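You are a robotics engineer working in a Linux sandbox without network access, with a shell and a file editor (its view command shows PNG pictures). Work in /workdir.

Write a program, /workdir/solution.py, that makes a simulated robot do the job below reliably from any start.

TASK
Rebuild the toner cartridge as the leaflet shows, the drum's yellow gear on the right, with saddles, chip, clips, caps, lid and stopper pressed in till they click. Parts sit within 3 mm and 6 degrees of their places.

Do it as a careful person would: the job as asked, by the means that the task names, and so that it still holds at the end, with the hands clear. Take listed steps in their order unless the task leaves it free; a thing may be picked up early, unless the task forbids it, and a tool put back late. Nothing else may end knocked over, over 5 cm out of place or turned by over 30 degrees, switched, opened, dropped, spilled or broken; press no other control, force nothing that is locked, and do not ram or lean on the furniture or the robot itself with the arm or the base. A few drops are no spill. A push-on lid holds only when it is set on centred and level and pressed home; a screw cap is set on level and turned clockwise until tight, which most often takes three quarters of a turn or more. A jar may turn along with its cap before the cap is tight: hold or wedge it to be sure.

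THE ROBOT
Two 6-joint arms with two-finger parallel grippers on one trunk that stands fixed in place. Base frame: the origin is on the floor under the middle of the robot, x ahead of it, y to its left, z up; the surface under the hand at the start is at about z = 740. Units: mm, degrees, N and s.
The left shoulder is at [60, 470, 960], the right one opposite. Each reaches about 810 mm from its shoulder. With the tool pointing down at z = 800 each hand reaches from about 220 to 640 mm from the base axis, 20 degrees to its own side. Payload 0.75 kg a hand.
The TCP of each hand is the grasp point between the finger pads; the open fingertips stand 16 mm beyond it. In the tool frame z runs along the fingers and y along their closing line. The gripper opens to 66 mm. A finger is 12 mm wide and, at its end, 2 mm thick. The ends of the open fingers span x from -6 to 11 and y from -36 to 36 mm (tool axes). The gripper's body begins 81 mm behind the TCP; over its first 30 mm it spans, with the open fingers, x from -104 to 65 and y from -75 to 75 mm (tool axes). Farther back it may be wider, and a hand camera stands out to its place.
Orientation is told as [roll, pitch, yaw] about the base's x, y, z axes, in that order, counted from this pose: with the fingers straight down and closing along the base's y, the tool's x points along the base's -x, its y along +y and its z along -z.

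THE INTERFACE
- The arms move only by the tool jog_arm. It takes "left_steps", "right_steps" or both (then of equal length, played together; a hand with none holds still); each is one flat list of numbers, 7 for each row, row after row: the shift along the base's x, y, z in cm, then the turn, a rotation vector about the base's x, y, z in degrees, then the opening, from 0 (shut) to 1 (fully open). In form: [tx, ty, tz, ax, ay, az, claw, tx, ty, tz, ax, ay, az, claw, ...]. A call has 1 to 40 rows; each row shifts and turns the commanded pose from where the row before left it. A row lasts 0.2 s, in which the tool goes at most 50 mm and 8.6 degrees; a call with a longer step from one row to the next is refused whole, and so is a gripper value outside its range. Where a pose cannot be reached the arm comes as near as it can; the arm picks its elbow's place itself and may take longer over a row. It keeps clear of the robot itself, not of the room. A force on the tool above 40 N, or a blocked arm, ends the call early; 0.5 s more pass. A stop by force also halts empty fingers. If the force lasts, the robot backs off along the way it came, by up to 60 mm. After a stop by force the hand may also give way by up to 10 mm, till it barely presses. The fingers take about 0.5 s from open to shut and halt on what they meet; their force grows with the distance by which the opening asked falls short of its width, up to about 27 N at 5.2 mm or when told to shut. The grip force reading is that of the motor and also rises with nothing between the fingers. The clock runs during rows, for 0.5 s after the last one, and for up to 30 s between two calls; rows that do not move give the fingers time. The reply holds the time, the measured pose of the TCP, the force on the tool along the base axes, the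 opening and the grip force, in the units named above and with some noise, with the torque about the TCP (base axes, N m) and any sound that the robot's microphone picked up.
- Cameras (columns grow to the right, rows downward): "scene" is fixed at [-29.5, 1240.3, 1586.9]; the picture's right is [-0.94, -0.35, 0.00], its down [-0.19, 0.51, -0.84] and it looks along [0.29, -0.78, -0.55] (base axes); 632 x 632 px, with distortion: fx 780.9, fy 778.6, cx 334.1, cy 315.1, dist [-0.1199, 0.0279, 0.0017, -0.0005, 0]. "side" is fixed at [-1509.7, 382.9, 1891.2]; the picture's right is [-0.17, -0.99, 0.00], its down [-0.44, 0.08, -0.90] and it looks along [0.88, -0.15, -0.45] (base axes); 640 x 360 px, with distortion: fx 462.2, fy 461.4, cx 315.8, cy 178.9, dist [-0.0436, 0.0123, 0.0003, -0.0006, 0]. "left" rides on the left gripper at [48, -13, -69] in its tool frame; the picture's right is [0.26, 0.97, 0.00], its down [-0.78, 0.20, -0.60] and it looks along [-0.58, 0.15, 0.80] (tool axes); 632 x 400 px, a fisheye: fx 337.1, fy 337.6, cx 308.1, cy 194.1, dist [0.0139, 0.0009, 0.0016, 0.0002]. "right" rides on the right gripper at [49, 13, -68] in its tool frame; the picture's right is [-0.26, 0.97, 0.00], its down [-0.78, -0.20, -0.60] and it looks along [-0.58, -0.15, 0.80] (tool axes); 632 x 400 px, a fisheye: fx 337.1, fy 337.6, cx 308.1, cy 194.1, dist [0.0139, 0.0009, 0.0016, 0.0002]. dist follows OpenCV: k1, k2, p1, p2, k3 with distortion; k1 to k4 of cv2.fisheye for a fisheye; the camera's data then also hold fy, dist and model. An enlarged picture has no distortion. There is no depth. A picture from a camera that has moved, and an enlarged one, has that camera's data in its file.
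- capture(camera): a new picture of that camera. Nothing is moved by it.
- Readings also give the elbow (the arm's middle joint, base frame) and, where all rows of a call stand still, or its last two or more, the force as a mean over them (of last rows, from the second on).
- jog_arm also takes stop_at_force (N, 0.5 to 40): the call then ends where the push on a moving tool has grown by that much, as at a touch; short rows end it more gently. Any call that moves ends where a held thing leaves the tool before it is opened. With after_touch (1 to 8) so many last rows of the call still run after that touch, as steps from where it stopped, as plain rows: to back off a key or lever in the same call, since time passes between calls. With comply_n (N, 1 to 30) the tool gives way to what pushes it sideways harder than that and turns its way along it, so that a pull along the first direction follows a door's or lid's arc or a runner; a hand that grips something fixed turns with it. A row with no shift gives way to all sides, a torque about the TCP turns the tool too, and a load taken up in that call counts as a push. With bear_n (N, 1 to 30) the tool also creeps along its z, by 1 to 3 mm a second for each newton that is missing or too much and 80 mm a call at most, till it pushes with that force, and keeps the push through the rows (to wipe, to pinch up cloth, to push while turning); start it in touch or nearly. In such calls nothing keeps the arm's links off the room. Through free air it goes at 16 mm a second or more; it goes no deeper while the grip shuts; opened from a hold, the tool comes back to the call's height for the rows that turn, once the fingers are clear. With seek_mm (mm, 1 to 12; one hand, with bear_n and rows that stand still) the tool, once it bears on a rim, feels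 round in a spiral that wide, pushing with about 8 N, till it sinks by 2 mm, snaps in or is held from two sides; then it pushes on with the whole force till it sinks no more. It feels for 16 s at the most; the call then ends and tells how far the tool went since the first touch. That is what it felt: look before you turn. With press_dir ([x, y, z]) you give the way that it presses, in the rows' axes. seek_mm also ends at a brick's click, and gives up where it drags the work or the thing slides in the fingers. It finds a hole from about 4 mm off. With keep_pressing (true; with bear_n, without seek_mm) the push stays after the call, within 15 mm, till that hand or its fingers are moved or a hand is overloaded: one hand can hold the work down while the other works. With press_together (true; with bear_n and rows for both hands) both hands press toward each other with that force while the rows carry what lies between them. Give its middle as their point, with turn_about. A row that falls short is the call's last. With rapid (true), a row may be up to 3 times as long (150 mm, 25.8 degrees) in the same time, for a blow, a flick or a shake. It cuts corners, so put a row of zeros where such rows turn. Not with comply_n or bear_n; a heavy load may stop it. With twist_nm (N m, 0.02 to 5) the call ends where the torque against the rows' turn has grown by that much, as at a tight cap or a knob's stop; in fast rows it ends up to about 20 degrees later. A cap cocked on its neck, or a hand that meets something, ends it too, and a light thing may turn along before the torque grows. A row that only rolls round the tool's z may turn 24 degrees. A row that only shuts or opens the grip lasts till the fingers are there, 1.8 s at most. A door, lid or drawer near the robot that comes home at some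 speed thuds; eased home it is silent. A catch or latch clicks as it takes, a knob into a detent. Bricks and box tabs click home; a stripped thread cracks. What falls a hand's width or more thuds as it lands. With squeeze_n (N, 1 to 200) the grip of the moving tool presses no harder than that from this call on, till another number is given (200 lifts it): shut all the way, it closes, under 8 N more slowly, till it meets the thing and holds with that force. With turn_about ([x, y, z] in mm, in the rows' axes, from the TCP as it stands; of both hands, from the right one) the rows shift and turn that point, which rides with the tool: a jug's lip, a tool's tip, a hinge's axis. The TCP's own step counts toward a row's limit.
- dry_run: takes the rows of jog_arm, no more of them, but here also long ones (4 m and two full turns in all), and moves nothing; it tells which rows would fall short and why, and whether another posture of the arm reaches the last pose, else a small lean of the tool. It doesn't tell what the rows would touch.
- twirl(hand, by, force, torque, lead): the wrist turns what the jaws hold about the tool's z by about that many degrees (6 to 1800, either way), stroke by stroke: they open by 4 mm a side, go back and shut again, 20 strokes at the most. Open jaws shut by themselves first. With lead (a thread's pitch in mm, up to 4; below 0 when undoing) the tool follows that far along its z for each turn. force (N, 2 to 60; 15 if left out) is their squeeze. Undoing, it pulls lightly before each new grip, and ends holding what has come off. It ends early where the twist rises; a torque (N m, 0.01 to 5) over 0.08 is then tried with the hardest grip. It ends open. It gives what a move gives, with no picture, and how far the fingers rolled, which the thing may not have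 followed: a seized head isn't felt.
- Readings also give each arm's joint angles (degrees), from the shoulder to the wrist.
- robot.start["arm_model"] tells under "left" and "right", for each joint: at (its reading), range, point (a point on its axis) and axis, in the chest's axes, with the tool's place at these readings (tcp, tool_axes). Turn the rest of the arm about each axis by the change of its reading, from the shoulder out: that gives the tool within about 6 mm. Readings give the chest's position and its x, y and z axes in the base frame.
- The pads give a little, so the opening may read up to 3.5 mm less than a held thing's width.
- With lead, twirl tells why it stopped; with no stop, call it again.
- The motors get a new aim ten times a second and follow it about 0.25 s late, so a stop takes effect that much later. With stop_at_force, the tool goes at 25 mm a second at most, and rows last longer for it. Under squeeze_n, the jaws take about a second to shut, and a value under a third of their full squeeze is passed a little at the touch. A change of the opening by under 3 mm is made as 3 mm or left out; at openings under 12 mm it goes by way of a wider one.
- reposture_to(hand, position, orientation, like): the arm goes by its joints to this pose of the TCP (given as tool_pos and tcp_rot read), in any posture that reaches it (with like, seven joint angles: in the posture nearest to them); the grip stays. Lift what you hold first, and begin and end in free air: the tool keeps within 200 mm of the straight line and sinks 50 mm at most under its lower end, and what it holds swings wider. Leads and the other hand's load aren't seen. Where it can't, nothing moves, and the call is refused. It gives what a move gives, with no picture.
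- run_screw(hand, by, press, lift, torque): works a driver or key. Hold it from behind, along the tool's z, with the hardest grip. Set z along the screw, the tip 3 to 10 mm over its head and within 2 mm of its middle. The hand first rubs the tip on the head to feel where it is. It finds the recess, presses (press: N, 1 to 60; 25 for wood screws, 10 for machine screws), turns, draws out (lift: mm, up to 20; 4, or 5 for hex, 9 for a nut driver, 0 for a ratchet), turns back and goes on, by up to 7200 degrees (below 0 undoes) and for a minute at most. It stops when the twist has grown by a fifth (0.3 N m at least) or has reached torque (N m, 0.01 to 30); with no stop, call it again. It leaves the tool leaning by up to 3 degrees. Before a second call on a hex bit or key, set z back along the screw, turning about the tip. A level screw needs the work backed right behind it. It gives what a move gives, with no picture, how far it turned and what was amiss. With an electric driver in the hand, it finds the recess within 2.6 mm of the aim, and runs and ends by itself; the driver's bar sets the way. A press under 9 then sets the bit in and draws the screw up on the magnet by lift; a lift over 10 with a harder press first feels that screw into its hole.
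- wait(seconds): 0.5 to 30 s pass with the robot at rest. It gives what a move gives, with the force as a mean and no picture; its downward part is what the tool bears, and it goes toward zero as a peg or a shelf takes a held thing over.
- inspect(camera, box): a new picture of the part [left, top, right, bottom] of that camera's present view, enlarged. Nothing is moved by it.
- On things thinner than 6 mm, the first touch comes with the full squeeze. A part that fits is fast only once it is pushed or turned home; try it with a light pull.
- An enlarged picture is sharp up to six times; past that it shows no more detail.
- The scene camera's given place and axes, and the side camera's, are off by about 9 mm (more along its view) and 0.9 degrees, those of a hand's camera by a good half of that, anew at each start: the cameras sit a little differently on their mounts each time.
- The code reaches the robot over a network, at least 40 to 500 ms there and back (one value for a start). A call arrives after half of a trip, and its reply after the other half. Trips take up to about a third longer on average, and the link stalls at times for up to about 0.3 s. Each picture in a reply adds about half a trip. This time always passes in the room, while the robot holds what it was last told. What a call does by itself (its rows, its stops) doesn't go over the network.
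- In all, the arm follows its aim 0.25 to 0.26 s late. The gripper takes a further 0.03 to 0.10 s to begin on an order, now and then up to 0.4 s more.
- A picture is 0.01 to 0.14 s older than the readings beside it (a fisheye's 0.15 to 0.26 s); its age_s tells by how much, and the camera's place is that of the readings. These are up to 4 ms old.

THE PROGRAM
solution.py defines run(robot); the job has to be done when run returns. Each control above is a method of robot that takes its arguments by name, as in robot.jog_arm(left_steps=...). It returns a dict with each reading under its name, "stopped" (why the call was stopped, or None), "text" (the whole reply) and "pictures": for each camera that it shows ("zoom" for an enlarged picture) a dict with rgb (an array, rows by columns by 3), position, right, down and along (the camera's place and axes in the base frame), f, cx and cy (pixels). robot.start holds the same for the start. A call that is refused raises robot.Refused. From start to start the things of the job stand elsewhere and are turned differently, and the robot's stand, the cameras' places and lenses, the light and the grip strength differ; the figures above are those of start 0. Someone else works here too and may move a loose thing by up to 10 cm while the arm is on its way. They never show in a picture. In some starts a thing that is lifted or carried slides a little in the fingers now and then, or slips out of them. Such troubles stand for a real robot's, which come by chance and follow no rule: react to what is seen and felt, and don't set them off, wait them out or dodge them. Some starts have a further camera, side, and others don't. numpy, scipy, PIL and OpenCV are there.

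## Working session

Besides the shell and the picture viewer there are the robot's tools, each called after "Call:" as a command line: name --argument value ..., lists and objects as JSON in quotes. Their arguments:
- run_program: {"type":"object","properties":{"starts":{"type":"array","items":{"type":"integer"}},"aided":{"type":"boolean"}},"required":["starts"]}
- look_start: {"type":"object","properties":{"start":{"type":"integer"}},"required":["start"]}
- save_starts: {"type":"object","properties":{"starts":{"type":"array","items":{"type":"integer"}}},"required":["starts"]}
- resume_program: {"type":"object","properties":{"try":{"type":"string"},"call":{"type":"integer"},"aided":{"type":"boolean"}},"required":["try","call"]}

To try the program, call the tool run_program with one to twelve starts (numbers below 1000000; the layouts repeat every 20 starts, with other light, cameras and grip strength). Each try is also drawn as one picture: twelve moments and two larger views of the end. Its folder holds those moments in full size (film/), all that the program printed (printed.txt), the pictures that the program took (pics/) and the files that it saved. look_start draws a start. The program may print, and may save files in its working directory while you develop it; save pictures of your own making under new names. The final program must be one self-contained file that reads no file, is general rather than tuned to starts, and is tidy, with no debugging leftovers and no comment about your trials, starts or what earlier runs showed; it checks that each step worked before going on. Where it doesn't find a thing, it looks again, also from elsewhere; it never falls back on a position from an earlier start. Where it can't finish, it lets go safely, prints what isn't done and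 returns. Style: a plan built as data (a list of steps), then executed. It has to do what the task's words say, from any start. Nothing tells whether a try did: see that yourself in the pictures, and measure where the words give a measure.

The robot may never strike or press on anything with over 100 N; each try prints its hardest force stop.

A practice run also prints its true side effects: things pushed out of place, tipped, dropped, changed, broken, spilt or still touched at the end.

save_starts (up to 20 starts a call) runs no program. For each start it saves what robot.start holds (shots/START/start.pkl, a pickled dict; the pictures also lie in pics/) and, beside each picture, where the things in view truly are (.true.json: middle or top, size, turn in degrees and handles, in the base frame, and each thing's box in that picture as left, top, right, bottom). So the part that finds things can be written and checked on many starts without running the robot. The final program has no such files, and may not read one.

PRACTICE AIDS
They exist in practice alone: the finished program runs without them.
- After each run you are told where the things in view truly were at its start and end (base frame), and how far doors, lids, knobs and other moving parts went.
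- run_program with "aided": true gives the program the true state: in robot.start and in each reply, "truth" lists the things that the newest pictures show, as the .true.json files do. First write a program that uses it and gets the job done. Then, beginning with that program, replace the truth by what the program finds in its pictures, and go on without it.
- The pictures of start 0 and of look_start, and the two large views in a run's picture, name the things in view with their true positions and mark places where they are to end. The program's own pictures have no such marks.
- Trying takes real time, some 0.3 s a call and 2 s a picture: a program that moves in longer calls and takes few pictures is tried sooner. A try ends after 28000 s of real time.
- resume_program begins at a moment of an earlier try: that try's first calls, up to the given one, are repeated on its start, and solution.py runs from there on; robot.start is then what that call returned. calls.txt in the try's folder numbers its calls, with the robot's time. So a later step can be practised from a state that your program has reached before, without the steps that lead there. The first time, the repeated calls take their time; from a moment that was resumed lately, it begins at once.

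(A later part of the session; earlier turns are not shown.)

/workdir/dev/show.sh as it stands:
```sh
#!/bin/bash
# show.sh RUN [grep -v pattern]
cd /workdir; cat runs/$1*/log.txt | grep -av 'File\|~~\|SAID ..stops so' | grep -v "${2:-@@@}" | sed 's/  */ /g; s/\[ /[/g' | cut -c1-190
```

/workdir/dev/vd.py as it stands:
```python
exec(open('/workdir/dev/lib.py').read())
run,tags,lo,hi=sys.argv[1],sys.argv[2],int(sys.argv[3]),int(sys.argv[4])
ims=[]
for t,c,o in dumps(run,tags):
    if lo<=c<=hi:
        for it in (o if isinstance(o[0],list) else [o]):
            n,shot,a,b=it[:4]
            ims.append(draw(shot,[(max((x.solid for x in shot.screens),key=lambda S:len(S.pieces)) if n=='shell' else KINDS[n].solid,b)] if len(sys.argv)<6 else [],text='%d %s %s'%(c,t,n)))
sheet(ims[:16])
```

Call:
run_program --starts '[45,46,47,48,49,50,51,52]'

```text
start 45: the program ran to its end; ended at 3006 s after 936 calls; force stops 0; side effects: none; picture: runs/040_start45/film.png
truly, at the start (base frame, mm): cartridge shell middle [464.0, -24.0, 763.0], turned -84.0 degrees; charge roller middle [371.0, 257.0, 762.0], turned -86.0 degrees; toner auger middle [423.0, 261.0, 763.0], turned -86.0 degrees; developer roller middle [475.0, 264.0, 763.0], turned -86.0 degrees; imaging drum middle [527.0, 267.0, 768.0], turned -86.0 degrees; drum wiper middle [334.0, -360.0, 746.0], turned -90.0 degrees; drum cover middle [542.0, -319.0, 745.0], turned -111.0 degrees; white roller saddle middle [271.0, 96.0, 746.0], turned -162.0 degrees; wiper clip middle [349.0, -80.0, 746.0], turned -97.0 degrees; bearing cap middle [271.0, 5.0, 746.0], turned -54.0 degrees; blue roller saddle middle [291.0, -42.0, 746.0], turned -87.0 degrees; wiper clip middle [411.0, -185.0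, 746.0], turned 174.0 degrees; bearing cap middle [329.0, -166.0, 746.0], turned 94.0 degrees; counter chip middle [355.0, 37.0, 744.0], turned -174.0 degrees; hopper lid middle [390.0, -378.0, 750.0], turned -93.0 degrees; hopper stopper middle [282.0, -107.0, 750.0], turned -51.0 degrees
truly, at the end (base frame, mm): cartridge shell middle [401.0, -35.0, 763.0], turned -89.0 degrees; charge roller middle [382.0, -36.0, 756.0], turned 91.0 degrees; toner auger middle [449.0, -34.0, 756.0], turned 90.0 degrees; developer roller middle [414.0, -34.0, 767.0], turned 90.0 degrees; imaging drum middle [393.0, -35.0, 772.0], turned -90.0 degrees; drum wiper middle [367.0, -35.0, 776.0], turned -90.0 degrees; drum cover middle [402.0, -34.0, 790.0], turned 90.0 degrees; wiper clip middle [361.0, 77.0, 779.0], turned 178.0 degrees; bearing cap middle [400.0, 93.0, 790.0], turned 91.0 degrees; blue roller saddle middle [383.0, -143.0, 751.0], turned 90.0 degrees; wiper clip middle [363.0, -147.0, 779.0], turned 121.0 degrees; bearing cap middle [403.0, -162.0, 790.0], turned -90.0 degrees; counter chip middle [340.0, 34.0, 755.0], turned 90.0 degrees; hopper lid middle [449.0, -35.0, 777.0], turned -89.0 degrees; hopper stopper middle [450.0, -120.0, 781.0], turned 121.0 degrees; roller rest middle [450.0, 262.0, 754.0], turned -86.0 degrees
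The cartridge is rebuilt.

start 46: the program ran to its end; ended at 2474 s after 744 calls; force stops 0; side effects: tc end1 is still touched; picture: runs/040_start46/film.png
truly, at the start (base frame, mm): cartridge shell middle [520.0, -105.0, 763.0], turned -86.0 degrees; charge roller middle [358.0, 265.0, 762.0], turned -119.0 degrees; toner auger middle [403.0, 240.0, 763.0], turned -119.0 degrees; developer roller middle [448.0, 214.0, 763.0], turned -119.0 degrees; imaging drum middle [494.0, 189.0, 768.0], turned -119.0 degrees; drum wiper middle [340.0, -514.0, 746.0], turned -58.0 degrees; drum cover middle [589.0, -422.0, 745.0], turned 85.0 degrees; white roller saddle middle [389.0, 16.0, 746.0], turned 137.0 degrees; wiper clip middle [408.0, -189.0, 746.0], turned 62.0 degrees; bearing cap middle [304.0, -5.0, 746.0], turned -75.0 degrees; blue roller saddle middle [405.0, -100.0, 747.0], turned -66.0 degrees; wiper clip middle [391.0, -263.0, 746.0], turned 98.0 degrees; bearing cap middle [328.0, -138.0, 746.0], turned -164.0 degrees; counter chip middle [410.0, -151.0, 751.0], turned -65.0 degrees; hopper lid middle [487.0, -394.0, 750.0], turned -89.0 degrees; hopper stopper middle [274.0, -291.0, 750.0], turned 113.0 degrees
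truly, at the end (base frame, mm): cartridge shell middle [402.0, -61.0, 763.0], turned -91.0 degrees; charge roller middle [384.0, -61.0, 756.0], turned 89.0 degrees; toner auger middle [451.0, -61.0, 756.0], turned -91.0 degrees; developer roller middle [416.0, -61.0, 767.0], turned 89.0 degrees; imaging drum middle [395.0, -62.0, 772.0], turned -91.0 degrees; drum wiper middle [368.0, -61.0, 776.0], turned -91.0 degrees; drum cover middle [589.0, -422.0, 745.0], turned 85.0 degrees; white roller saddle middle [385.0, 47.0, 751.0], turned -91.0 degrees; wiper clip middle [273.0, -197.0, 746.0], turned 121.0 degrees; bearing cap middle [289.0, 1.0, 746.0], turned -23.0 degrees; blue roller saddle middle [382.0, -169.0, 751.0], turned -91.0 degrees; wiper clip middle [391.0, -263.0, 746.0], turned 98.0 degrees; bearing cap middle [297.0, -450.0, 966.0], turned -2.0 degrees; counter chip middle [344.0, 10.0, 755.0], turned 89.0 degrees; hopper lid middle [451.0, -61.0, 777.0], turned -91.0 degrees; hopper stopper middle [450.0, -146.0, 781.0], turned 121.0 degrees
let go: there is no free way for the right arm
let go: there is no free way for the right arm
let go: there is no free way for the right arm
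Not done: fit the cap, fit the cap, fit the clip, fit the clip, fit the cover, draw the hands back.

start 47: the program ran to its end; ended at 3328 s after 1045 calls; force stops 0; side effects: tc clip0 is still touched; picture: runs/040_start47/film.png
truly, at the start (base frame, mm): cartridge shell middle [494.0, 40.0, 763.0], turned -90.0 degrees; charge roller middle [378.0, 335.0, 762.0], turned -76.0 degrees; toner auger middle [429.0, 348.0, 763.0], turned -76.0 degrees; developer roller middle [479.0, 360.0, 763.0], turned -76.0 degrees; imaging drum middle [646.0, 413.0, 752.0], turned -76.0 degrees; drum wiper middle [629.0, -275.0, 746.0], turned -101.0 degrees; drum cover middle [513.0, -287.0, 745.0], turned -95.0 degrees; white roller saddle middle [268.0, 106.0, 746.0], turned 26.0 degrees; wiper clip middle [383.0, -22.0, 746.0], turned 160.0 degrees; bearing cap middle [317.0, 53.0, 746.0], turned 54.0 degrees; blue roller saddle middle [338.0, 144.0, 746.0], turned 51.0 degrees; wiper clip middle [329.0, -34.0, 746.0], turned -36.0 degrees; bearing cap middle [382.0, -77.0, 746.0], turned 106.0 degrees; counter chip middle [386.0, 140.0, 744.0], turned 94.0 degrees; hopper lid middle [417.0, -246.0, 750.0], turned 83.0 degrees; hopper stopper middle [331.0, -164.0, 750.0], turned -88.0 degrees
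truly, at the end (base frame, mm): cartridge shell middle [391.0, 28.0, 763.0], turned -89.0 degrees; charge roller middle [372.0, 27.0, 756.0], turned -89.0 degrees; toner auger middle [439.0, 29.0, 756.0], turned 91.0 degrees; developer roller middle [404.0, 28.0, 767.0], turned -89.0 degrees; imaging drum middle [383.0, 28.0, 772.0], turned -89.0 degrees; drum wiper middle [357.0, 27.0, 776.0], turned -90.0 degrees; drum cover middle [513.0, -287.0, 745.0], turned -95.0 degrees; wiper clip middle [287.0, 453.0, 949.0], turned 149.0 degrees; bearing cap middle [393.0, -100.0, 790.0], turned 91.0 degrees; blue roller saddle middle [374.0, -80.0, 751.0], turned 90.0 degrees; wiper clip middle [291.0, -26.0, 746.0], turned -69.0 degrees; bearing cap middle [391.0, 155.0, 790.0], turned 91.0 degrees; counter chip middle [331.0, 97.0, 755.0], turned 91.0 degrees; hopper lid middle [439.0, 28.0, 777.0], turned -89.0 degrees; hopper stopper middle [440.0, -57.0, 781.0], turned -178.0 degrees; roller rest middle [458.0, 355.0, 754.0], turned -76.0 degrees
let go: there is no free way for the left arm
let go: there is no free way for the left arm
let go: there is no free way for the left arm
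Not done: fit the clip, fit the clip, fit the cover, draw the hands back.

start 48: the program ran to its end; ended at 4309 s after 1188 calls; force stops 0; side effects: none; picture: runs/040_start48/film.png
truly, at the start (base frame, mm): cartridge shell middle [553.0, -36.0, 763.0], turned -101.0 degrees; charge roller middle [444.0, 242.0, 762.0], turned -76.0 degrees; toner auger middle [494.0, 255.0, 763.0], turned -76.0 degrees; developer roller middle [545.0, 268.0, 763.0], turned -76.0 degrees; imaging drum middle [595.0, 281.0, 768.0], turned -76.0 degrees; drum wiper middle [357.0, -391.0, 746.0], turned -116.0 degrees; drum cover middle [650.0, -392.0, 745.0], turned -32.0 degrees; white roller saddle middle [302.0, 160.0, 746.0], turned 89.0 degrees; wiper clip middle [423.0, -83.0, 746.0], turned 166.0 degrees; bearing cap middle [303.0, 10.0, 746.0], turned -44.0 degrees; blue roller saddle middle [401.0, -18.0, 746.0], turned 24.0 degrees; wiper clip middle [337.0, -228.0, 746.0], turned 104.0 degrees; bearing cap middle [299.0, -99.0, 746.0], turned -126.0 degrees; counter chip middle [381.0, -86.0, 744.0], turned 132.0 degrees; hopper lid middle [460.0, -360.0, 750.0], turned -90.0 degrees; hopper stopper middle [320.0, -160.0, 750.0], turned 107.0 degrees
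truly, at the end (base frame, mm): cartridge shell middle [385.0, -12.0, 763.0], turned -90.0 degrees; charge roller middle [367.0, -12.0, 756.0], turned 90.0 degrees; developer roller middle [399.0, -11.0, 767.0], turned 90.0 degrees; imaging drum middle [378.0, -12.0, 772.0], turned -90.0 degrees; drum wiper middle [351.0, -12.0, 776.0], turned -90.0 degrees; drum cover middle [669.0, -404.0, 745.0], turned -31.0 degrees; white roller saddle middle [367.0, 96.0, 751.0], turned -90.0 degrees; wiper clip middle [347.0, -124.0, 779.0], turned 61.0 degrees; bearing cap middle [387.0, -140.0, 791.0], turned -90.0 degrees; blue roller saddle middle [367.0, -120.0, 751.0], turned 90.0 degrees; wiper clip middle [347.0, 100.0, 779.0], turned -26.0 degrees; bearing cap middle [386.0, 116.0, 790.0], turned -90.0 degrees; counter chip middle [326.0, 58.0, 755.0], turned 91.0 degrees; hopper lid middle [434.0, -12.0, 777.0], turned -90.0 degrees; hopper stopper middle [434.0, -97.0, 781.0], turned 1.0 degrees; roller rest middle [518.0, 261.0, 754.0], turned -76.0 degrees
Not done: fit the clip, fit the cover, draw the hands back.

start 49: the program ran to its end; ended at 2669 s after 826 calls; force stops 0; side effects: none; picture: runs/040_start49/film.png
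truly, at the start (base frame, mm): cartridge shell middle [554.0, -23.0, 763.0], turned -85.0 degrees; charge roller middle [423.0, 253.0, 762.0], turned -80.0 degrees; toner auger middle [474.0, 262.0, 763.0], turned -80.0 degrees; developer roller middle [525.0, 272.0, 763.0], turned -80.0 degrees; imaging drum middle [577.0, 281.0, 768.0], turned -80.0 degrees; drum wiper middle [363.0, -389.0, 746.0], turned 101.0 degrees; drum cover middle [563.0, -355.0, 745.0], turned -74.0 degrees; white roller saddle middle [304.0, -51.0, 746.0], turned -94.0 degrees; wiper clip middle [351.0, -126.0, 746.0], turned 172.0 degrees; bearing cap middle [390.0, -4.0, 746.0], turned 175.0 degrees; blue roller saddle middle [431.0, 65.0, 746.0], turned 22.0 degrees; wiper clip middle [344.0, -186.0, 746.0], turned -178.0 degrees; bearing cap middle [285.0, -134.0, 746.0], turned -41.0 degrees; counter chip middle [373.0, -73.0, 744.0], turned 175.0 degrees; hopper lid middle [450.0, -309.0, 750.0], turned -90.0 degrees; hopper stopper middle [296.0, -325.0, 750.0], turned -164.0 degrees
truly, at the end (base frame, mm): cartridge shell middle [396.0, -22.0, 763.0], turned -89.0 degrees; charge roller middle [377.0, -22.0, 756.0], turned 91.0 degrees; toner auger middle [445.0, -21.0, 756.0], turned 91.0 degrees; developer roller middle [410.0, -22.0, 767.0], turned 91.0 degrees; imaging drum middle [389.0, -21.0, 772.0], turned -89.0 degrees; drum wiper middle [362.0, -22.0, 776.0], turned -89.0 degrees; drum cover middle [397.0, -21.0, 790.0], turned -89.0 degrees; white roller saddle middle [376.0, 86.0, 751.0], turned -89.0 degrees; wiper clip middle [356.0, 90.0, 779.0], turned 76.0 degrees; bearing cap middle [400.0, -149.0, 790.0], turned -89.0 degrees; blue roller saddle middle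 [380.0, -130.0, 751.0], turned 91.0 degrees; wiper clip middle [360.0, -134.0, 779.0], turned 88.0 degrees; bearing cap middle [395.0, 106.0, 790.0], turned -90.0 degrees; counter chip middle [336.0, 48.0, 755.0], turned 91.0 degrees; hopper lid middle [445.0, -21.0, 777.0], turned -89.0 degrees; hopper stopper middle [446.0, -106.0, 781.0], turned -14.0 degrees
The cartridge is rebuilt.

start 50: the program ran to its end; ended at 3304 s after 1065 calls; force stops 0; side effects: tc clip0 is still touched; picture: runs/040_start50/film.png
truly, at the start (base frame, mm): cartridge shell middle [511.0, 46.0, 763.0], turned 73.0 degrees; charge roller middle [441.0, 409.0, 762.0], turned -109.0 degrees; toner auger middle [490.0, 392.0, 763.0], turned -109.0 degrees; developer roller middle [539.0, 375.0, 763.0], turned -109.0 degrees; imaging drum middle [589.0, 359.0, 768.0], turned -109.0 degrees; drum wiper middle [272.0, 136.0, 746.0], turned -88.0 degrees; drum cover middle [663.0, -308.0, 745.0], turned 167.0 degrees; white roller saddle middle [462.0, 222.0, 746.0], turned -90.0 degrees; wiper clip middle [361.0, -17.0, 746.0], turned 92.0 degrees; bearing cap middle [325.0, 97.0, 750.0], turned -3.0 degrees; blue roller saddle middle [497.0, 223.0, 747.0], turned -61.0 degrees; wiper clip middle [299.0, -115.0, 746.0], turned 170.0 degrees; bearing cap middle [335.0, -88.0, 750.0], turned 5.0 degrees; counter chip middle [367.0, 26.0, 744.0], turned -135.0 degrees; hopper lid middle [465.0, -265.0, 750.0], turned -91.0 degrees; hopper stopper middle [389.0, -138.0, 750.0], turned -108.0 degrees
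truly, at the end (base frame, mm): cartridge shell middle [418.0, 15.0, 763.0], turned 90.0 degrees; charge roller middle [437.0, 16.0, 756.0], turned -90.0 degrees; toner auger middle [370.0, 15.0, 756.0], turned -90.0 degrees; developer roller middle [405.0, 14.0, 767.0], turned -90.0 degrees; imaging drum middle [426.0, 15.0, 772.0], turned 90.0 degrees; drum wiper middle [452.0, 15.0, 776.0], turned 90.0 degrees; drum cover middle [663.0, -308.0, 745.0], turned 167.0 degrees; wiper clip middle [304.0, 449.0, 953.0], turned 93.0 degrees; bearing cap middle [417.0, -112.0, 790.0], turned -91.0 degrees; wiper clip middle [457.0, -97.0, 779.0], turned -104.0 degrees; bearing cap middle [417.0, 143.0, 790.0], turned 89.0 degrees; counter chip middle [478.0, -55.0, 755.0], turned -90.0 degrees; hopper lid middle [370.0, 15.0, 777.0], turned 90.0 degrees; hopper stopper middle [370.0, 100.0, 781.0], turned 45.0 degrees; roller rest middle [514.0, 384.0, 754.0], turned -109.0 degrees
let go: there is no free way for the left arm
let go: there is no free way for the left arm
let go: there is no free way for the left arm
Not done: fit the clip, fit the cover, draw the hands back.

start 51: the program ran to its end; ended at 3897 s after 1230 calls; force stops 1, the hardest at 40 N; side effects: none; picture: runs/040_start51/film.png
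truly, at the start (base frame, mm): cartridge shell middle [543.0, 38.0, 763.0], turned -91.0 degrees; charge roller middle [338.0, 354.0, 762.0], turned -80.0 degrees; toner auger middle [389.0, 363.0, 763.0], turned -80.0 degrees; developer roller middle [440.0, 373.0, 763.0], turned -80.0 degrees; imaging drum middle [608.0, 417.0, 752.0], turned -71.0 degrees; drum wiper middle [310.0, -354.0, 746.0], turned 84.0 degrees; drum cover middle [612.0, -276.0, 745.0], turned -70.0 degrees; white roller saddle middle [372.0, 165.0, 746.0], turned 89.0 degrees; wiper clip middle [388.0, -19.0, 746.0], turned -44.0 degrees; bearing cap middle [328.0, 32.0, 746.0], turned 86.0 degrees; blue roller saddle middle [398.0, 102.0, 747.0], turned -93.0 degrees; wiper clip middle [441.0, -31.0, 746.0], turned 52.0 degrees; bearing cap middle [320.0, -50.0, 746.0], turned -171.0 degrees; counter chip middle [435.0, 40.0, 744.0], turned 110.0 degrees; hopper lid middle [486.0, -262.0, 750.0], turned -88.0 degrees; hopper stopper middle [286.0, -144.0, 750.0], turned 2.0 degrees
truly, at the end (base frame, mm): cartridge shell middle [400.0, 12.0, 763.0], turned -93.0 degrees; charge roller middle [381.0, 14.0, 756.0], turned -93.0 degrees; toner auger middle [448.0, 11.0, 756.0], turned 87.0 degrees; developer roller middle [413.0, 12.0, 767.0], turned -93.0 degrees; imaging drum middle [392.0, 13.0, 772.0], turned -92.0 degrees; drum wiper middle [366.0, 14.0, 776.0], turned -93.0 degrees; drum cover middle [402.0, 13.0, 790.0], turned 87.0 degrees; white roller saddle middle [386.0, 121.0, 751.0], turned -93.0 degrees; wiper clip middle [367.0, 126.0, 779.0], turned 120.0 degrees; bearing cap middle [407.0, 140.0, 790.0], turned 88.0 degrees; blue roller saddle middle [377.0, -95.0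, 751.0], turned 87.0 degrees; wiper clip middle [357.0, -98.0, 779.0], turned -112.0 degrees; bearing cap middle [395.0, -115.0, 790.0], turned -92.0 degrees; counter chip middle [344.0, 85.0, 755.0], turned 87.0 degrees; hopper lid middle [449.0, 10.0, 777.0], turned -93.0 degrees; hopper stopper middle [445.0, -75.0, 781.0], turned -167.0 degrees
The cartridge is rebuilt.

start 52: the program ran to its end; ended at 4081 s after 1281 calls; force stops 3, the hardest at 40 N; side effects: tc end0 is still touched; picture: runs/040_start52/film.png
truly, at the start (base frame, mm): cartridge shell middle [520.0, -69.0, 763.0], turned -80.0 degrees; charge roller middle [329.0, 313.0, 762.0], turned -109.0 degrees; toner auger middle [378.0, 296.0, 763.0], turned -109.0 degrees; developer roller middle [427.0, 279.0, 763.0], turned -109.0 degrees; imaging drum middle [547.0, 282.0, 752.0], turned -99.0 degrees; drum wiper middle [380.0, -414.0, 746.0], turned -79.0 degrees; drum cover middle [581.0, -451.0, 745.0], turned -116.0 degrees; white roller saddle middle [390.0, 126.0, 746.0], turned 118.0 degrees; wiper clip middle [343.0, -17.0, 746.0], turned -164.0 degrees; bearing cap middle [330.0, 36.0, 746.0], turned -71.0 degrees; blue roller saddle middle [431.0, 97.0, 746.0], turned -98.0 degrees; wiper clip middle [391.0, -169.0, 746.0], turned -92.0 degrees; bearing cap middle [403.0, -54.0, 746.0], turned -175.0 degrees; counter chip middle [313.0, -93.0, 744.0], turned 137.0 degrees; hopper lid middle [458.0, -372.0, 750.0], turned -90.0 degrees; hopper stopper middle [310.0, -223.0, 750.0], turned -88.0 degrees
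truly, at the end (base frame, mm): cartridge shell middle [415.0, -12.0, 763.0], turned -79.0 degrees; charge roller middle [397.0, -16.0, 756.0], turned 101.0 degrees; toner auger middle [463.0, -2.0, 756.0], turned 101.0 degrees; developer roller middle [429.0, -10.0, 767.0], turned 101.0 degrees; imaging drum middle [408.0, -15.0, 772.0], turned -79.0 degrees; drum wiper middle [382.0, -19.0, 776.0], turned -79.0 degrees; drum cover middle [581.0, -451.0, 745.0], turned -116.0 degrees; white roller saddle middle [377.0, 90.0, 751.0], turned -79.0 degrees; wiper clip middle [274.0, -60.0, 746.0], turned 111.0 degrees; bearing cap middle [124.0, 11.0, 150.0], turned -80.0 degrees; blue roller saddle middle [418.0, -122.0, 751.0], turned 101.0 degrees; wiper clip middle [348.0, -166.0, 746.0], turned -151.0 degrees; bearing cap middle [274.0, -136.0, 750.0], turned 0.0 degrees; counter chip middle [344.0, 45.0, 755.0], turned 101.0 degrees; hopper lid middle [463.0, -3.0, 777.0], turned -79.0 degrees; hopper stopper middle [479.0, -87.0, 781.0], turned 129.0 degrees
Not done: fit the cap, fit the cap, fit the clip, fit the clip, fit the cover, draw the hands back.
```

```bash
cd /workdir; for s in 45 46 47 48 49 50 51 52; do echo == $s; grep -a 'TROUBLE\|CRASH\|cpu' runs/040_start$s/log.txt | cut -c1-150; done
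```

```text
== 45
[581] TROUBLE fit the cap: the cap is not where it was
[776] TROUBLE fit the cap: the cap does not go into its place
[936] cpu 164.55
== 46
[177] TROUBLE fit the chip: the fingers met something beside the white saddle
[720] TROUBLE fit the cap: the cap cannot be made out in the hand
[723] TROUBLE fit the cap: there is no free way for the right arm
[725] TROUBLE fit the cap: there is no free way for the right arm
[727] TROUBLE fit the cap: there is no free way for the right arm
[729] TROUBLE fit the cap: there is no free way for the right arm
[731] TROUBLE fit the cap: there is no free way for the right arm
[733] TROUBLE fit the cap: there is no free way for the right arm
[735] TROUBLE fit the cap: there is no free way for the right arm
[737] TROUBLE let go: there is no free way for the right arm
[739] TROUBLE let go: there is no free way for the right arm
[741] TROUBLE let go: there is no free way for the right arm
[744] TROUBLE Not done: fit the cap, fit the cap, fit the clip, fit the clip, fit the cover, draw the hands back.
[744] cpu 125.81
== 47
[579] TROUBLE fit the auger: the auger sits askew in the fingers
[793] TROUBLE fit the cap: the cap sits askew in the fingers
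[871] TROUBLE fit the cap: the cap sits askew in the fingers
[1020] TROUBLE fit the clip: the clip cannot be made out in the hand
[1025] TROUBLE fit the clip: there is no free way for the left arm
[1027] TROUBLE fit the clip: there is no free way for the left arm
[1029] TROUBLE fit the clip: there is no free way for the left arm
[1031] TROUBLE fit the clip: there is no free way for the left arm
[1033] TROUBLE fit the clip: there is no free way for the left arm
[1035] TROUBLE fit the clip: there is no free way for the left arm
[1037] TROUBLE fit the clip: there is no free way for the left arm
[1039] TROUBLE let go: there is no free way for the left arm
[1041] TROUBLE let go: there is no free way for the left arm
[1043] TROUBLE let go: there is no free way for the left arm
[1045] TROUBLE Not done: fit the clip, fit the clip, fit the cover, draw the hands back.
[1045] cpu 165.56
== 48
[252] TROUBLE fit the chip: the fingers missed the chip
[720] TROUBLE fit the cap: the cap sits askew in the fingers
[740] TROUBLE fit the cap: the cap is not where it was
[914] TROUBLE fit the clip: the clip has come out again
[930] TROUBLE fit the clip: the right arm was stopped: stopped in row 9 (right hand): the held thing left the tool; the commanded pose is now the meas
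[950] TROUBLE fit the clip: the fingers missed the clip
[1007] TROUBLE fit the clip: the clip is nowhere to be seen
[1052] TROUBLE fit the clip: the clip is nowhere to be seen
[1095] TROUBLE fit the clip: the clip is nowhere to be seen
[1138] TROUBLE fit the clip: the clip is nowhere to be seen
[1186] TROUBLE fit the clip: the clip is nowhere to be seen
[1188] TROUBLE Not done: fit the clip, fit the cover, draw the hands back.
[1188] cpu 179.19
== 49
[826] cpu 140.4
== 50
[301] TROUBLE fit the chip: the chip sits askew in the fingers
[500] TROUBLE fit the developer roller: the developer roller has not sunk into its seat
[799] TROUBLE fit the stopper: the stopper sits askew in the fingers
[1040] TROUBLE fit the clip: the clip sits askew in the fingers
[1045] TROUBLE fit the clip: there is no free way for the left arm
[1047] TROUBLE fit the clip: there is no free way for the left arm
[1049] TROUBLE fit the clip: there is no free way for the left arm
[1051] TROUBLE fit the clip: there is no free way for the left arm
[1053] TROUBLE fit the clip: there is no free way for the left arm
[1055] TROUBLE fit the clip: there is no free way for the left arm
[1057] TROUBLE fit the clip: there is no free way for the left arm
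[1059] TROUBLE let go: there is no free way for the left arm
[1061] TROUBLE let go: there is no free way for the left arm
[1063] TROUBLE let go: there is no free way for the left arm
[1065] TROUBLE Not done: fit the clip, fit the cover, draw the hands back.
[1065] cpu 178.16
== 51
[709] TROUBLE fit the cap: the fingers met something beside the cap
[812] TROUBLE fit the clip: the clip cannot be made out in the hand
[856] TROUBLE fit the clip: the right arm was stopped: stopped in row 3 (right hand): the force on the tool passed its limit at 40 N (the readings are
[958] TROUBLE fit the clip: the clip does not go into its place
[1006] TROUBLE fit the clip: the clip sits askew in the fingers
[1029] TROUBLE fit the clip: the clip is not where it was
[1168] TROUBLE fit the cover: the fingers met something beside the cover
[1183] TROUBLE fit the cover: the fingers met something beside the cover
[1230] cpu 184.88
== 52
[150] TROUBLE fit the chip: the white saddle is not where it was
[596] TROUBLE fit the drum: the drum does not go into its place
[683] TROUBLE fit the drum: the drum sits askew in the fingers
[783] TROUBLE fit the drum: the drum sits askew in the fingers
[919] TROUBLE fit the wiper: the shell is not where it was
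[1071] TROUBLE fit the cap: the cap cannot be made out in the hand
[1078] TROUBLE fit the cap: the left arm was stopped: stopped in row 28 (left hand): the force on the tool passed its limit at 40 N (the readings are 
[1081] TROUBLE fit the cap: the left arm was stopped: stopped in row 8 (left hand): the force on the tool passed its limit at 40 N (the readings are f
[1086] TROUBLE fit the cap: the left arm was stopped: stopped in row 6 (left hand): the force on the tool passed its limit at 40 N (the readings are f
[1100] TROUBLE fit the cap: the cap is not where it was
[1169] TROUBLE fit the cap: the cap is nowhere to be seen
[1222] TROUBLE fit the cap: the cap is nowhere to be seen
[1278] TROUBLE fit the cap: the cap is nowhere to be seen
[1281] TROUBLE Not done: fit the cap, fit the cap, fit the clip, fit the clip, fit the cover, draw the hands back.
[1281] cpu 198.83
```

```bash
cd /workdir; cat > dev/sh.sh <<'E'
#!/bin/bash
# sh.sh RUN LO HI
cd /workdir; dev/show.sh $1 'matches\|fits\|solved\|calib\|workplace' | awk -F'[][]' -v a=$2 -v b=$3 '$2>=a && $2<=b' | cut -c1-${W:-150}
E
chmod +x dev/sh.sh; dev/sh.sh 040_start46 690 723; echo; dev/sh.sh 040_start47 990 1025; echo; dev/sh.sh 040_start50 1015 1045; python3 dev/vd.py 040_start46 hand 690 723
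```

```text
[690] press 8 [-5.13 -6.49 -24.21] [0.7 2. 2.2] 51.3
[691] press 12 [-2.55 -3.48 -27.37] [-5.5 -7.9 16.1] 51.3
[692] press 16 [-1.83 -3.55 -27.65] [-0.4 -1.9 20.4] 51.3
[693] press 20 [-1.65 -4.56 -29.05] [-1.4 -3.5 21.9] 51.3
[694] press 24 [-1.61 -4.84 -29.81] [-1.9 -3.7 25.8] 51.3
[695] pressed False [4.93 -0.12 -25.07 4.93 -0.12 -25.07]
[697] shell [1.23 -0.16 0.29 0.08 0.04 -0.38] [-3.08 4.23 -1.65 -0.26 0.05 -0.61]
[697] in hand cap 0.74 [-0.99 0.06 -0.27 -0.03 0.37 0.02] 51.3
[697] joint 0.58 0.74 [1.24 -0.2 0.26 0.12 0.01 -0.39]
[697] rests [5.74 -2.06 -25.72 5.74 -2.06 -25.72]
[700] shell [0.12 4.1 -0.19 0.04 0.02 -0.07] [-4.33 6.12 -1.76 0.06 -0.05 -0.06]
[700] in hand cap 0.44 [1.56 -0.08 0.72 0.09 2.24 0.05] 51.3
[700] joint 0.65 0.36 [0.13 4.04 -0.29 0.01 -0. -0.08]
[707] approach 7 0.65
[708] down (1, 0) [0.84 0.1 1.59 0.84 0.1 1.59]
[709] press 4 [-3.56 -3.91 -10.56] [1.5 2.3 0.6] 51.3
[710] press 8 [-4.7 -6.44 -26.22] [2.3 1.5 5.7] 51.3
[711] press 12 [-2.3 -3.22 -27.01] [0. -3.1 17.5] 51.3
[712] press 16 [-1.78 -4.1 -29.57] [-1.4 -3.4 18.2] 51.3
[713] press 20 [-1.94 -4.43 -32.2 ] [3.7 3.7 19.7] 51.3
[714] press 24 [-1.61 -4.48 -33.06] [4.5 4.3 27.2] 51.3
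[715] pressed False [6.49 -1.64 -30.83 6.49 -1.64 -30.83]
[717] shell [1.13 1.08 0.09 0.06 0.04 -0.09] [-2.9 4.59 -1.45 -0.2 0.01 -0.13]
[717] in hand cap 0.9 [1.28 0.13 9.93 -0.82 12.3 0.25] 51.3
[717] joint 0.61 0.89 [1.18 1.1 -0.01 0.1 -0.01 -0.1 ]
[717] rests [1.56 -3.46 -38.77 1.56 -3.46 -38.77]
[720] shell [-0.3 1.17 0.61 -0.19 0.05 0.11] [-4.06 4.38 -1.82 -0.04 0.03 0.04]
[720] in hand cap 0.33 [-8.7 -1.65 -1.28 -0.93 -15.03 -0.21] 51.3
[720] joint 0.63 0.29 [-0.31 1. 0.47 -0.23 0.03 0.14]
[720] TROUBLE fit the cap: the cap cannot be made out in the hand
[723] TROUBLE fit the cap: there is no free way for the right arm

[990] press 8 [-2.5 3.03 -3.78] [-0.7 1.3 12.9] 11.5
[991] press 12 [-3.1 8.81 -13.74] [-1.9 1. 2.8] 11.8
[992] press 16 [-3.62 9.07 -22.68] [-2.1 3.6 14.7] 11.8
[993] press 20 [-1.72 7.78 -23.58] [-3.8 6. 27.2] 11.8
[994] press 24 [-1.62 7.88 -23.68] [-5.4 6.7 30.1] 11.8
[995] press 28 [-1.52 7.88 -23.88] [-3.7 5.9 34.8] 11.8
[996] pressed False [-6.62 -2.23 -16.9 -6.62 -2.23 -16.9 ]
[998] shell [2.09 -8.46 -0.05 -0.01 0.02 0.12] [0.54 -8.59 -0.04 -0.02 -0.09 0.07]
[998] in hand clip 0.75 [2.85 0.27 4.65 0.23 11.29 -0.05] 11.8
[998] joint 0.72 0.74 [1.87 -8.4 0.01 -0.01 0.02 0.04]
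[998] rests [-17.34 -3.77 -21.82 -17.34 -3.77 -21.82]
[1001] shell [-0.12 0.12 0.05 -0.05 0.01 -0.08] [-1.53 -0.35 -0.17 -0.03 -0.05 -0.05]
[1001] in hand clip 0.39 [4.53 -0.24 -0.98 -0.02 -2.35 0.1 ] 11.8
[1001] joint 0.68 0.4 [-0.12 0.09 0.12 -0.09 -0. -0.08]
[1006] approach 5 0.69
[1007] down (0, 0) [0.18 0.56 6.85 0.18 0.56 6.85]
[1008] press 4 [-2.66 2.36 -3.32] [1.3 0. 2.7] 11.8
[1009] press 8 [-4.64 4.45 -11.28] [0.6 -1.5 3.4] 11.8
[1010] press 12 [-4.56 3.11 -14.09] [-6.6 5.5 16.9] 11.8
[1011] press 16 [-4.25 3.21 -14.1 ] [-5.4 5.9 26.7] 11.8
[1012] press 20 [-4.15 3.21 -14.1 ] [-2.2 1.9 28.4] 11.8
[1013] press 24 [-4.13 3.29 -13.98] [-1.6 1.5 28.9] 11.8
[1014] press 28 [-4.03 3.29 -13.98] [-2.5 2.4 33.8] 11.8
[1015] pressed False [-2.71 -4.18 -7.28 -2.71 -4.18 -7.28]
[1017] shell [1.16 -1.14 0.06 -0.03 0.01 -0.36] [0.23 -1.84 -0.15 -0.03 -0.15 -0.35]
[1017] in hand clip 0.5 [2.32 -0.17 -2.37 0.18 13.9 -0.18] 11.8
[1017] joint 0.69 0.51 [0.98 -1.09 0.12 -0.04 -0.02 -0.4 ]
[1017] rests [-6.41 -6.4 -5.5 -6.41 -6.4 -5.5 ]
[1020] shell [-0.12 -0.63 -0.09 -0.02 -0.01 -0.04] [-0.91 -1.03 -0.06 -0. -0.09 -0.01]
[1020] in hand clip 0.32 [0.01 1.42 -3.12 -0.04 11.37 0.08] 11.8
[1020] joint 0.68 0.18 [-0.12 -0.63 -0.11 -0.01 -0.05 -0.05]
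[1020] TROUBLE fit the clip: the clip cannot be made out in the hand
[1025] TROUBLE fit the clip: there is no free way for the left arm

[1015] press 20 [-1.61 1.82 -7.88] [-0.8 3.1 24.7] 12.1
[1016] press 24 [-1.49 1.84 -8.12] [1.2 1. 27.2] 11.9
[1017] press 28 [-1.7 2.17 -8.44] [-5. 3.6 29. ] 11.9
[1018] pressed False [3.36 1.47 -1.82 3.36 1.47 -1.82]
[1020] shell [-2.4 -0.51 0.01 0.03 0.02 0.53] [-3.5 1.07 -1.05 -0.13 -0.04 0.52]
[1020] in hand clip 0.71 [0.32 0.23 0.96 0.06 6.19 0.06] 12.1
[1020] joint 0.69 0.68 [-2.42 -0.49 -0.03 0.06 0.05 0.53]
[1020] rests [2.92 -1.7 -2.62 2.92 -1.7 -2.62]
[1023] shell [-0.33 0.63 -0.06 0. 0. 0.16] [-1.23 1.93 -0.99 -0.14 0.01 -0.11]
[1023] in hand clip 0.45 [0.25 -0.01 -1.07 -0.42 -3.17 -0.16] 12.1
[1023] joint 0.69 0.38 [-0.45 0.59 -0.16 -0.01 0.08 0.15]
[1026] approach 3 0.11
[1027] down (-1, 0) [-1.6 -0.51 6.55 -1.6 -0.51 6.55]
[1028] press 4 [-1.03 1.4 -3.81] [-3. 1.6 3.4] 11.9
[1029] press 8 [0.24 2.36 -7.43] [1.9 1. 8.5] 11.9
[1030] press 12 [0.38 2.46 -7.64] [-1.5 2.5 17.8] 11.9
[1031] press 16 [0.48 2.41 -7.71] [-2.8 1.9 21.5] 11.9
[1032] press 20 [0.58 2.51 -7.91] [0.4 2.4 23.6] 11.9
[1033] press 24 [0.28 2.46 -7.97] [0.8 2.6 27.1] 11.9
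[1034] press 28 [0.38 2.51 -8.13] [0. 1.4 31.5] 11.9
[1035] pressed False [0.82 -0.69 -0.87 0.82 -0.69 -0.87]
[1037] shell [-0.63 -0.85 -0.04 -0.02 0.03 0.47] [-1.94 -0.1 -0.5 -0.06 -0.06 -0.04]
[1037] in hand clip 0.82 [-4.82 0.04 -1.2 -0.09 -14.28 -0.07] 12.1
[1037] joint 0.67 0.8 [-0.6 -0.78 -0.07 -0.05 0.1 0.55]
[1037] rests [5.97 -2.41 -1.89 5.97 -2.41 -1.89]
[1040] shell [-0.23 1.22 0.45 0.05 -0.03 -0.17] [-1.43 1.61 -0.88 -0.12 -0.01 -0.33]
[1040] in hand clip 0.43 [4.91 -0.36 -2.19 -0.15 -6.25 -0.14] 12.1
[1040] joint 0.65 0.43 [-0.12 1.27 0.61 0.05 -0.02 -0.17]
[1040] TROUBLE fit the clip: the clip sits askew in the fingers
[1045] TROUBLE fit the clip: there is no free way for the left arm
```

View /workdir/dev/m.png

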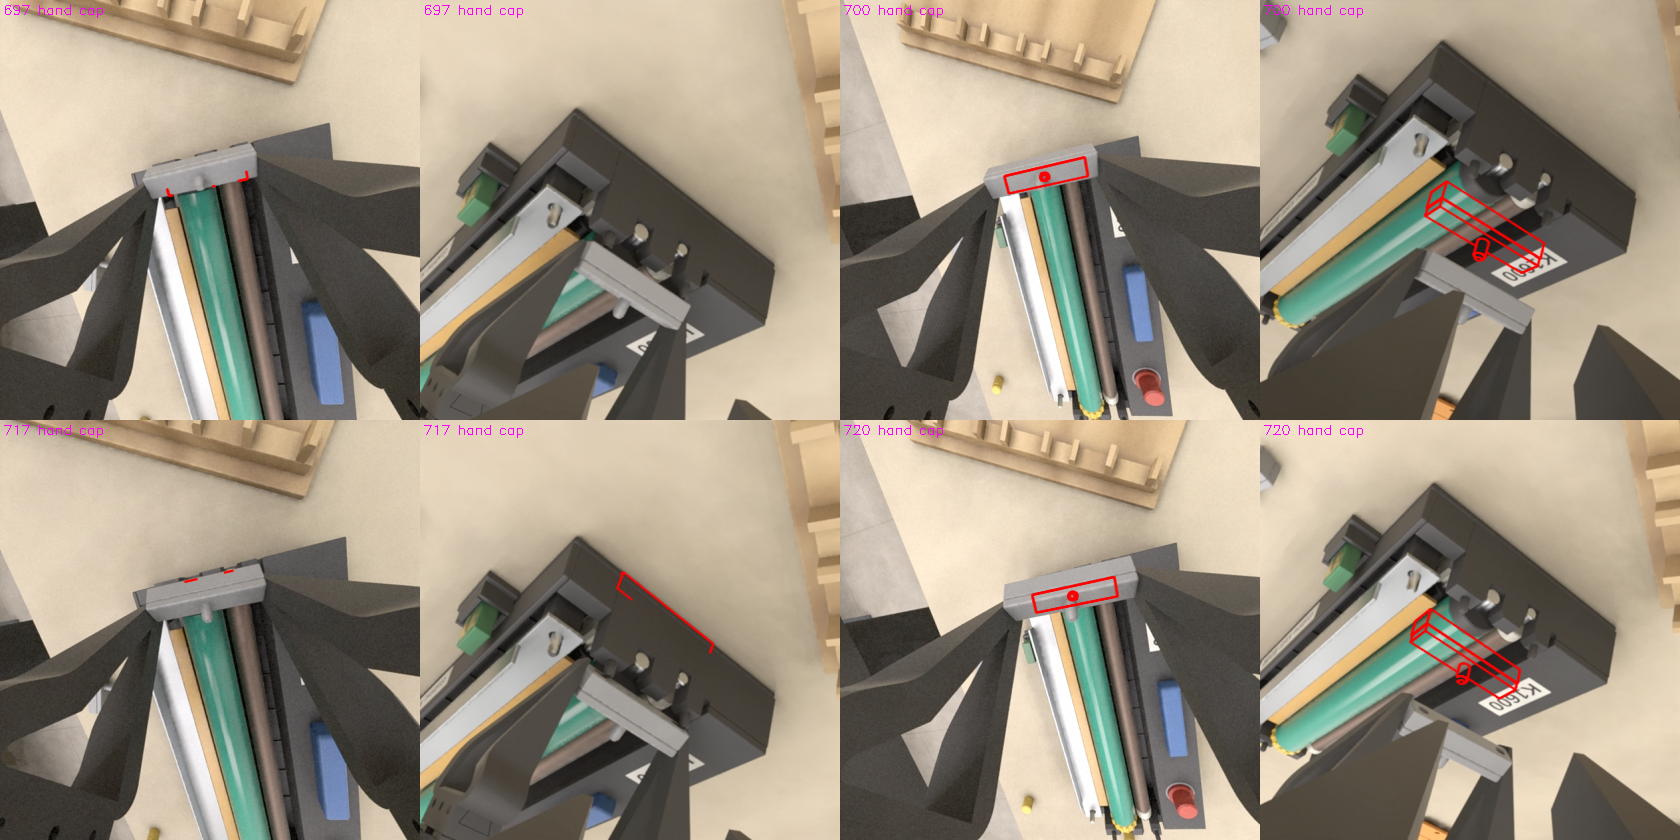

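```bash
cd /workdir; W=130 dev/sh.sh 040_start46 632 688 | grep -av 'press [0-9]\|approach\|close in'; echo; W=130 dev/sh.sh 040_start47 950 989 | grep -av 'press [0-9]\|approach\|close in'; python3 dev/vd.py 040_start46 hand 640 680
```

```text
[632] last look cap 1.09 [-1.13 0.06 0.29 0.01 0.03 -0.4 ]
[632] take cap right 64 [-1.13 0.03 0.28 0.01 0.03 -0.4 ]
[636] gripped 51.7 52 [-0. 0.25 0.26 -0.09 0.07 -0.43]
[638] in hand cap 0.82 [0.55 -0.03 -1.65 0.2 -2.33 -0.39] 51.7
[640] in hand cap 0.89 [0.16 0.04 -0.26 0.06 -0.11 -0.01] 51.7
[646] plan cap 3.59 R(456,-232,up0)45°w52=1.7 R(394,61,up2)45°w52=1.9
[648] last look cap 1.0 [0.45 -0.43 1.2 -0.1 -0.07 -0. ]
[648] take cap right 64 [0.44 -0.4 1.24 -0.1 -0.07 -0. ]
[653] gripped 51.3 52 [-0.65 1.79 0.17 0.42 0.05 -0.25]
[655] in hand cap 0.91 [-0.28 0.16 0.01 0.1 0.49 0.26] 51.3
[660] shell [1.47 -0.03 1.59 0.06 0.03 0.07]
[660] in hand cap 0.86 [-2.76 -0.16 6.75 -0.06 16.34 0.48] 51.3
[660] joint 0.66 0.82 [1.45 0.02 1.7 0.1 0.07 0.07]
[662] observer True
[664] shell [0.04 0.11 0.24 0.04 0.04 -0.12] [-3.85 1.58 -1.81 -0.1 0. -0.29]
[664] in hand cap 0.59 [-2.22 -0.17 3.95 -0.47 -1.62 -0.67] 51.3
[664] joint 0.68 0.52 [0.02 -0.1 0.24 0.11 0.06 -0.1 ]
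[670] down (0, 0) [-0.46 0.43 4.88 -0.46 0.43 4.88]
[677] pressed False [6.72 -1.76 -10.44 6.72 -1.76 -10.44]
[679] shell [0.08 0.75 0.12 0.03 0.04 0.07] [-4.58 1.77 -1.84 -0.1 0.04 -0.21]
[679] in hand cap 0.62 [-7.98 0.24 8.37 0.12 -1.99 0.79] 51.3
[679] joint 0.65 0.55 [0.07 0.69 0.11 0.05 0.04 0.07]
[679] rests [10.68 -1.7 -22.08 10.68 -1.7 -22.08]
[682] shell [-0.19 -0.42 -0.15 0.03 0.08 -0.1 ] [-4.33 2.01 -2.13 0.07 -0.01 -0.15]
[682] in hand cap 0.37 [-1. -0.06 1.91 0. -2.37 0.01] 51.3
[682] joint 0.64 0.37 [-0.18 -0.52 -0.27 -0.02 0.09 -0.11]
[688] down (0, 0) [-0.41 0.78 3.92 -0.41 0.78 3.92]

[950] pressed False [-3.66 -4.93 -1.31 -3.66 -4.93 -1.31]
[952] shell [-0.22 0.37 0.02 0.01 -0. -0.08] [0.86 -0.69 0.26 0.17 -0. -0.1 ]
[952] in hand cap 0.57 [0.37 0.49 -0.89 0.77 0.88 0.25] 51.5
[952] joint 0.68 0.51 [-0.22 0.38 0.07 -0.01 0.01 -0.06]
[952] rests [-3.38 -5.35 -0.16 -3.38 -5.35 -0.16]
[955] shell [-0. 0.21 0.09 0.06 0. -0.09] [0.31 -0.69 0.23 0.2 0.01 0.11]
[955] in hand cap 0.62 [-0.33 0.78 0.21 -0.04 1.99 0.22] 51.5
[955] joint 0.72 0.54 [-0.02 0.24 0.07 0.09 0.02 -0.09]
[958] down (1, 0) [1.09 0.49 3.82 1.09 0.49 3.82]
[961] SAID ['heard: snap']
[962] pressed True [-1.7 -2.42 -7.51 -1.7 -2.42 -7.51]
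[967] find shell 0.65 [2.7 -0.46 0.3 -0.12 0.28 -0.15]
[967] STATE 14
[967] STEP 14 fit the clip
[967] plan clip 0.5 L(276,60,up2)0°w13=0.2 L(351,144,up2)0°w13=0.2
[970] last look clip 1.3 [0.29 -0.12 0.97 0.03 -0.06 -0.24]
[970] take clip left 25 [0.27 -0.15 0.97 0.03 -0.06 -0.24]
[974] gripped 11.5 13 [0.13 0.49 -0.75 -0.24 -0.12 -0.09]
[976] in hand clip 0.92 [-0.64 0.03 0.78 -0.17 -1.21 0.05] 11.5
[979] shell [1.06 -0.61 0.52 0.11 -0. -0.06]
[979] in hand clip 0.7 [-2.54 0.41 4.77 0.22 9.49 -0. ] 11.5
[979] joint 0.68 0.71 [1.02 -0.59 0.58 0.12 -0. -0.07]
[982] observer True
[984] shell [-0.24 0.6 -0.06 -0.06 0.03 0.03] [-1.47 0.51 -0.19 -0.07 -0.02 0.19]
[984] in hand clip 0.47 [-0.57 0.22 1.16 -0.17 -0.26 0.01] 11.5
[984] joint 0.67 0.48 [-0.25 0.58 -0. -0.11 0.04 0.01]
[988] down (0, 0) [0.78 -0.07 7.28 0.78 -0.07 7.28]
```

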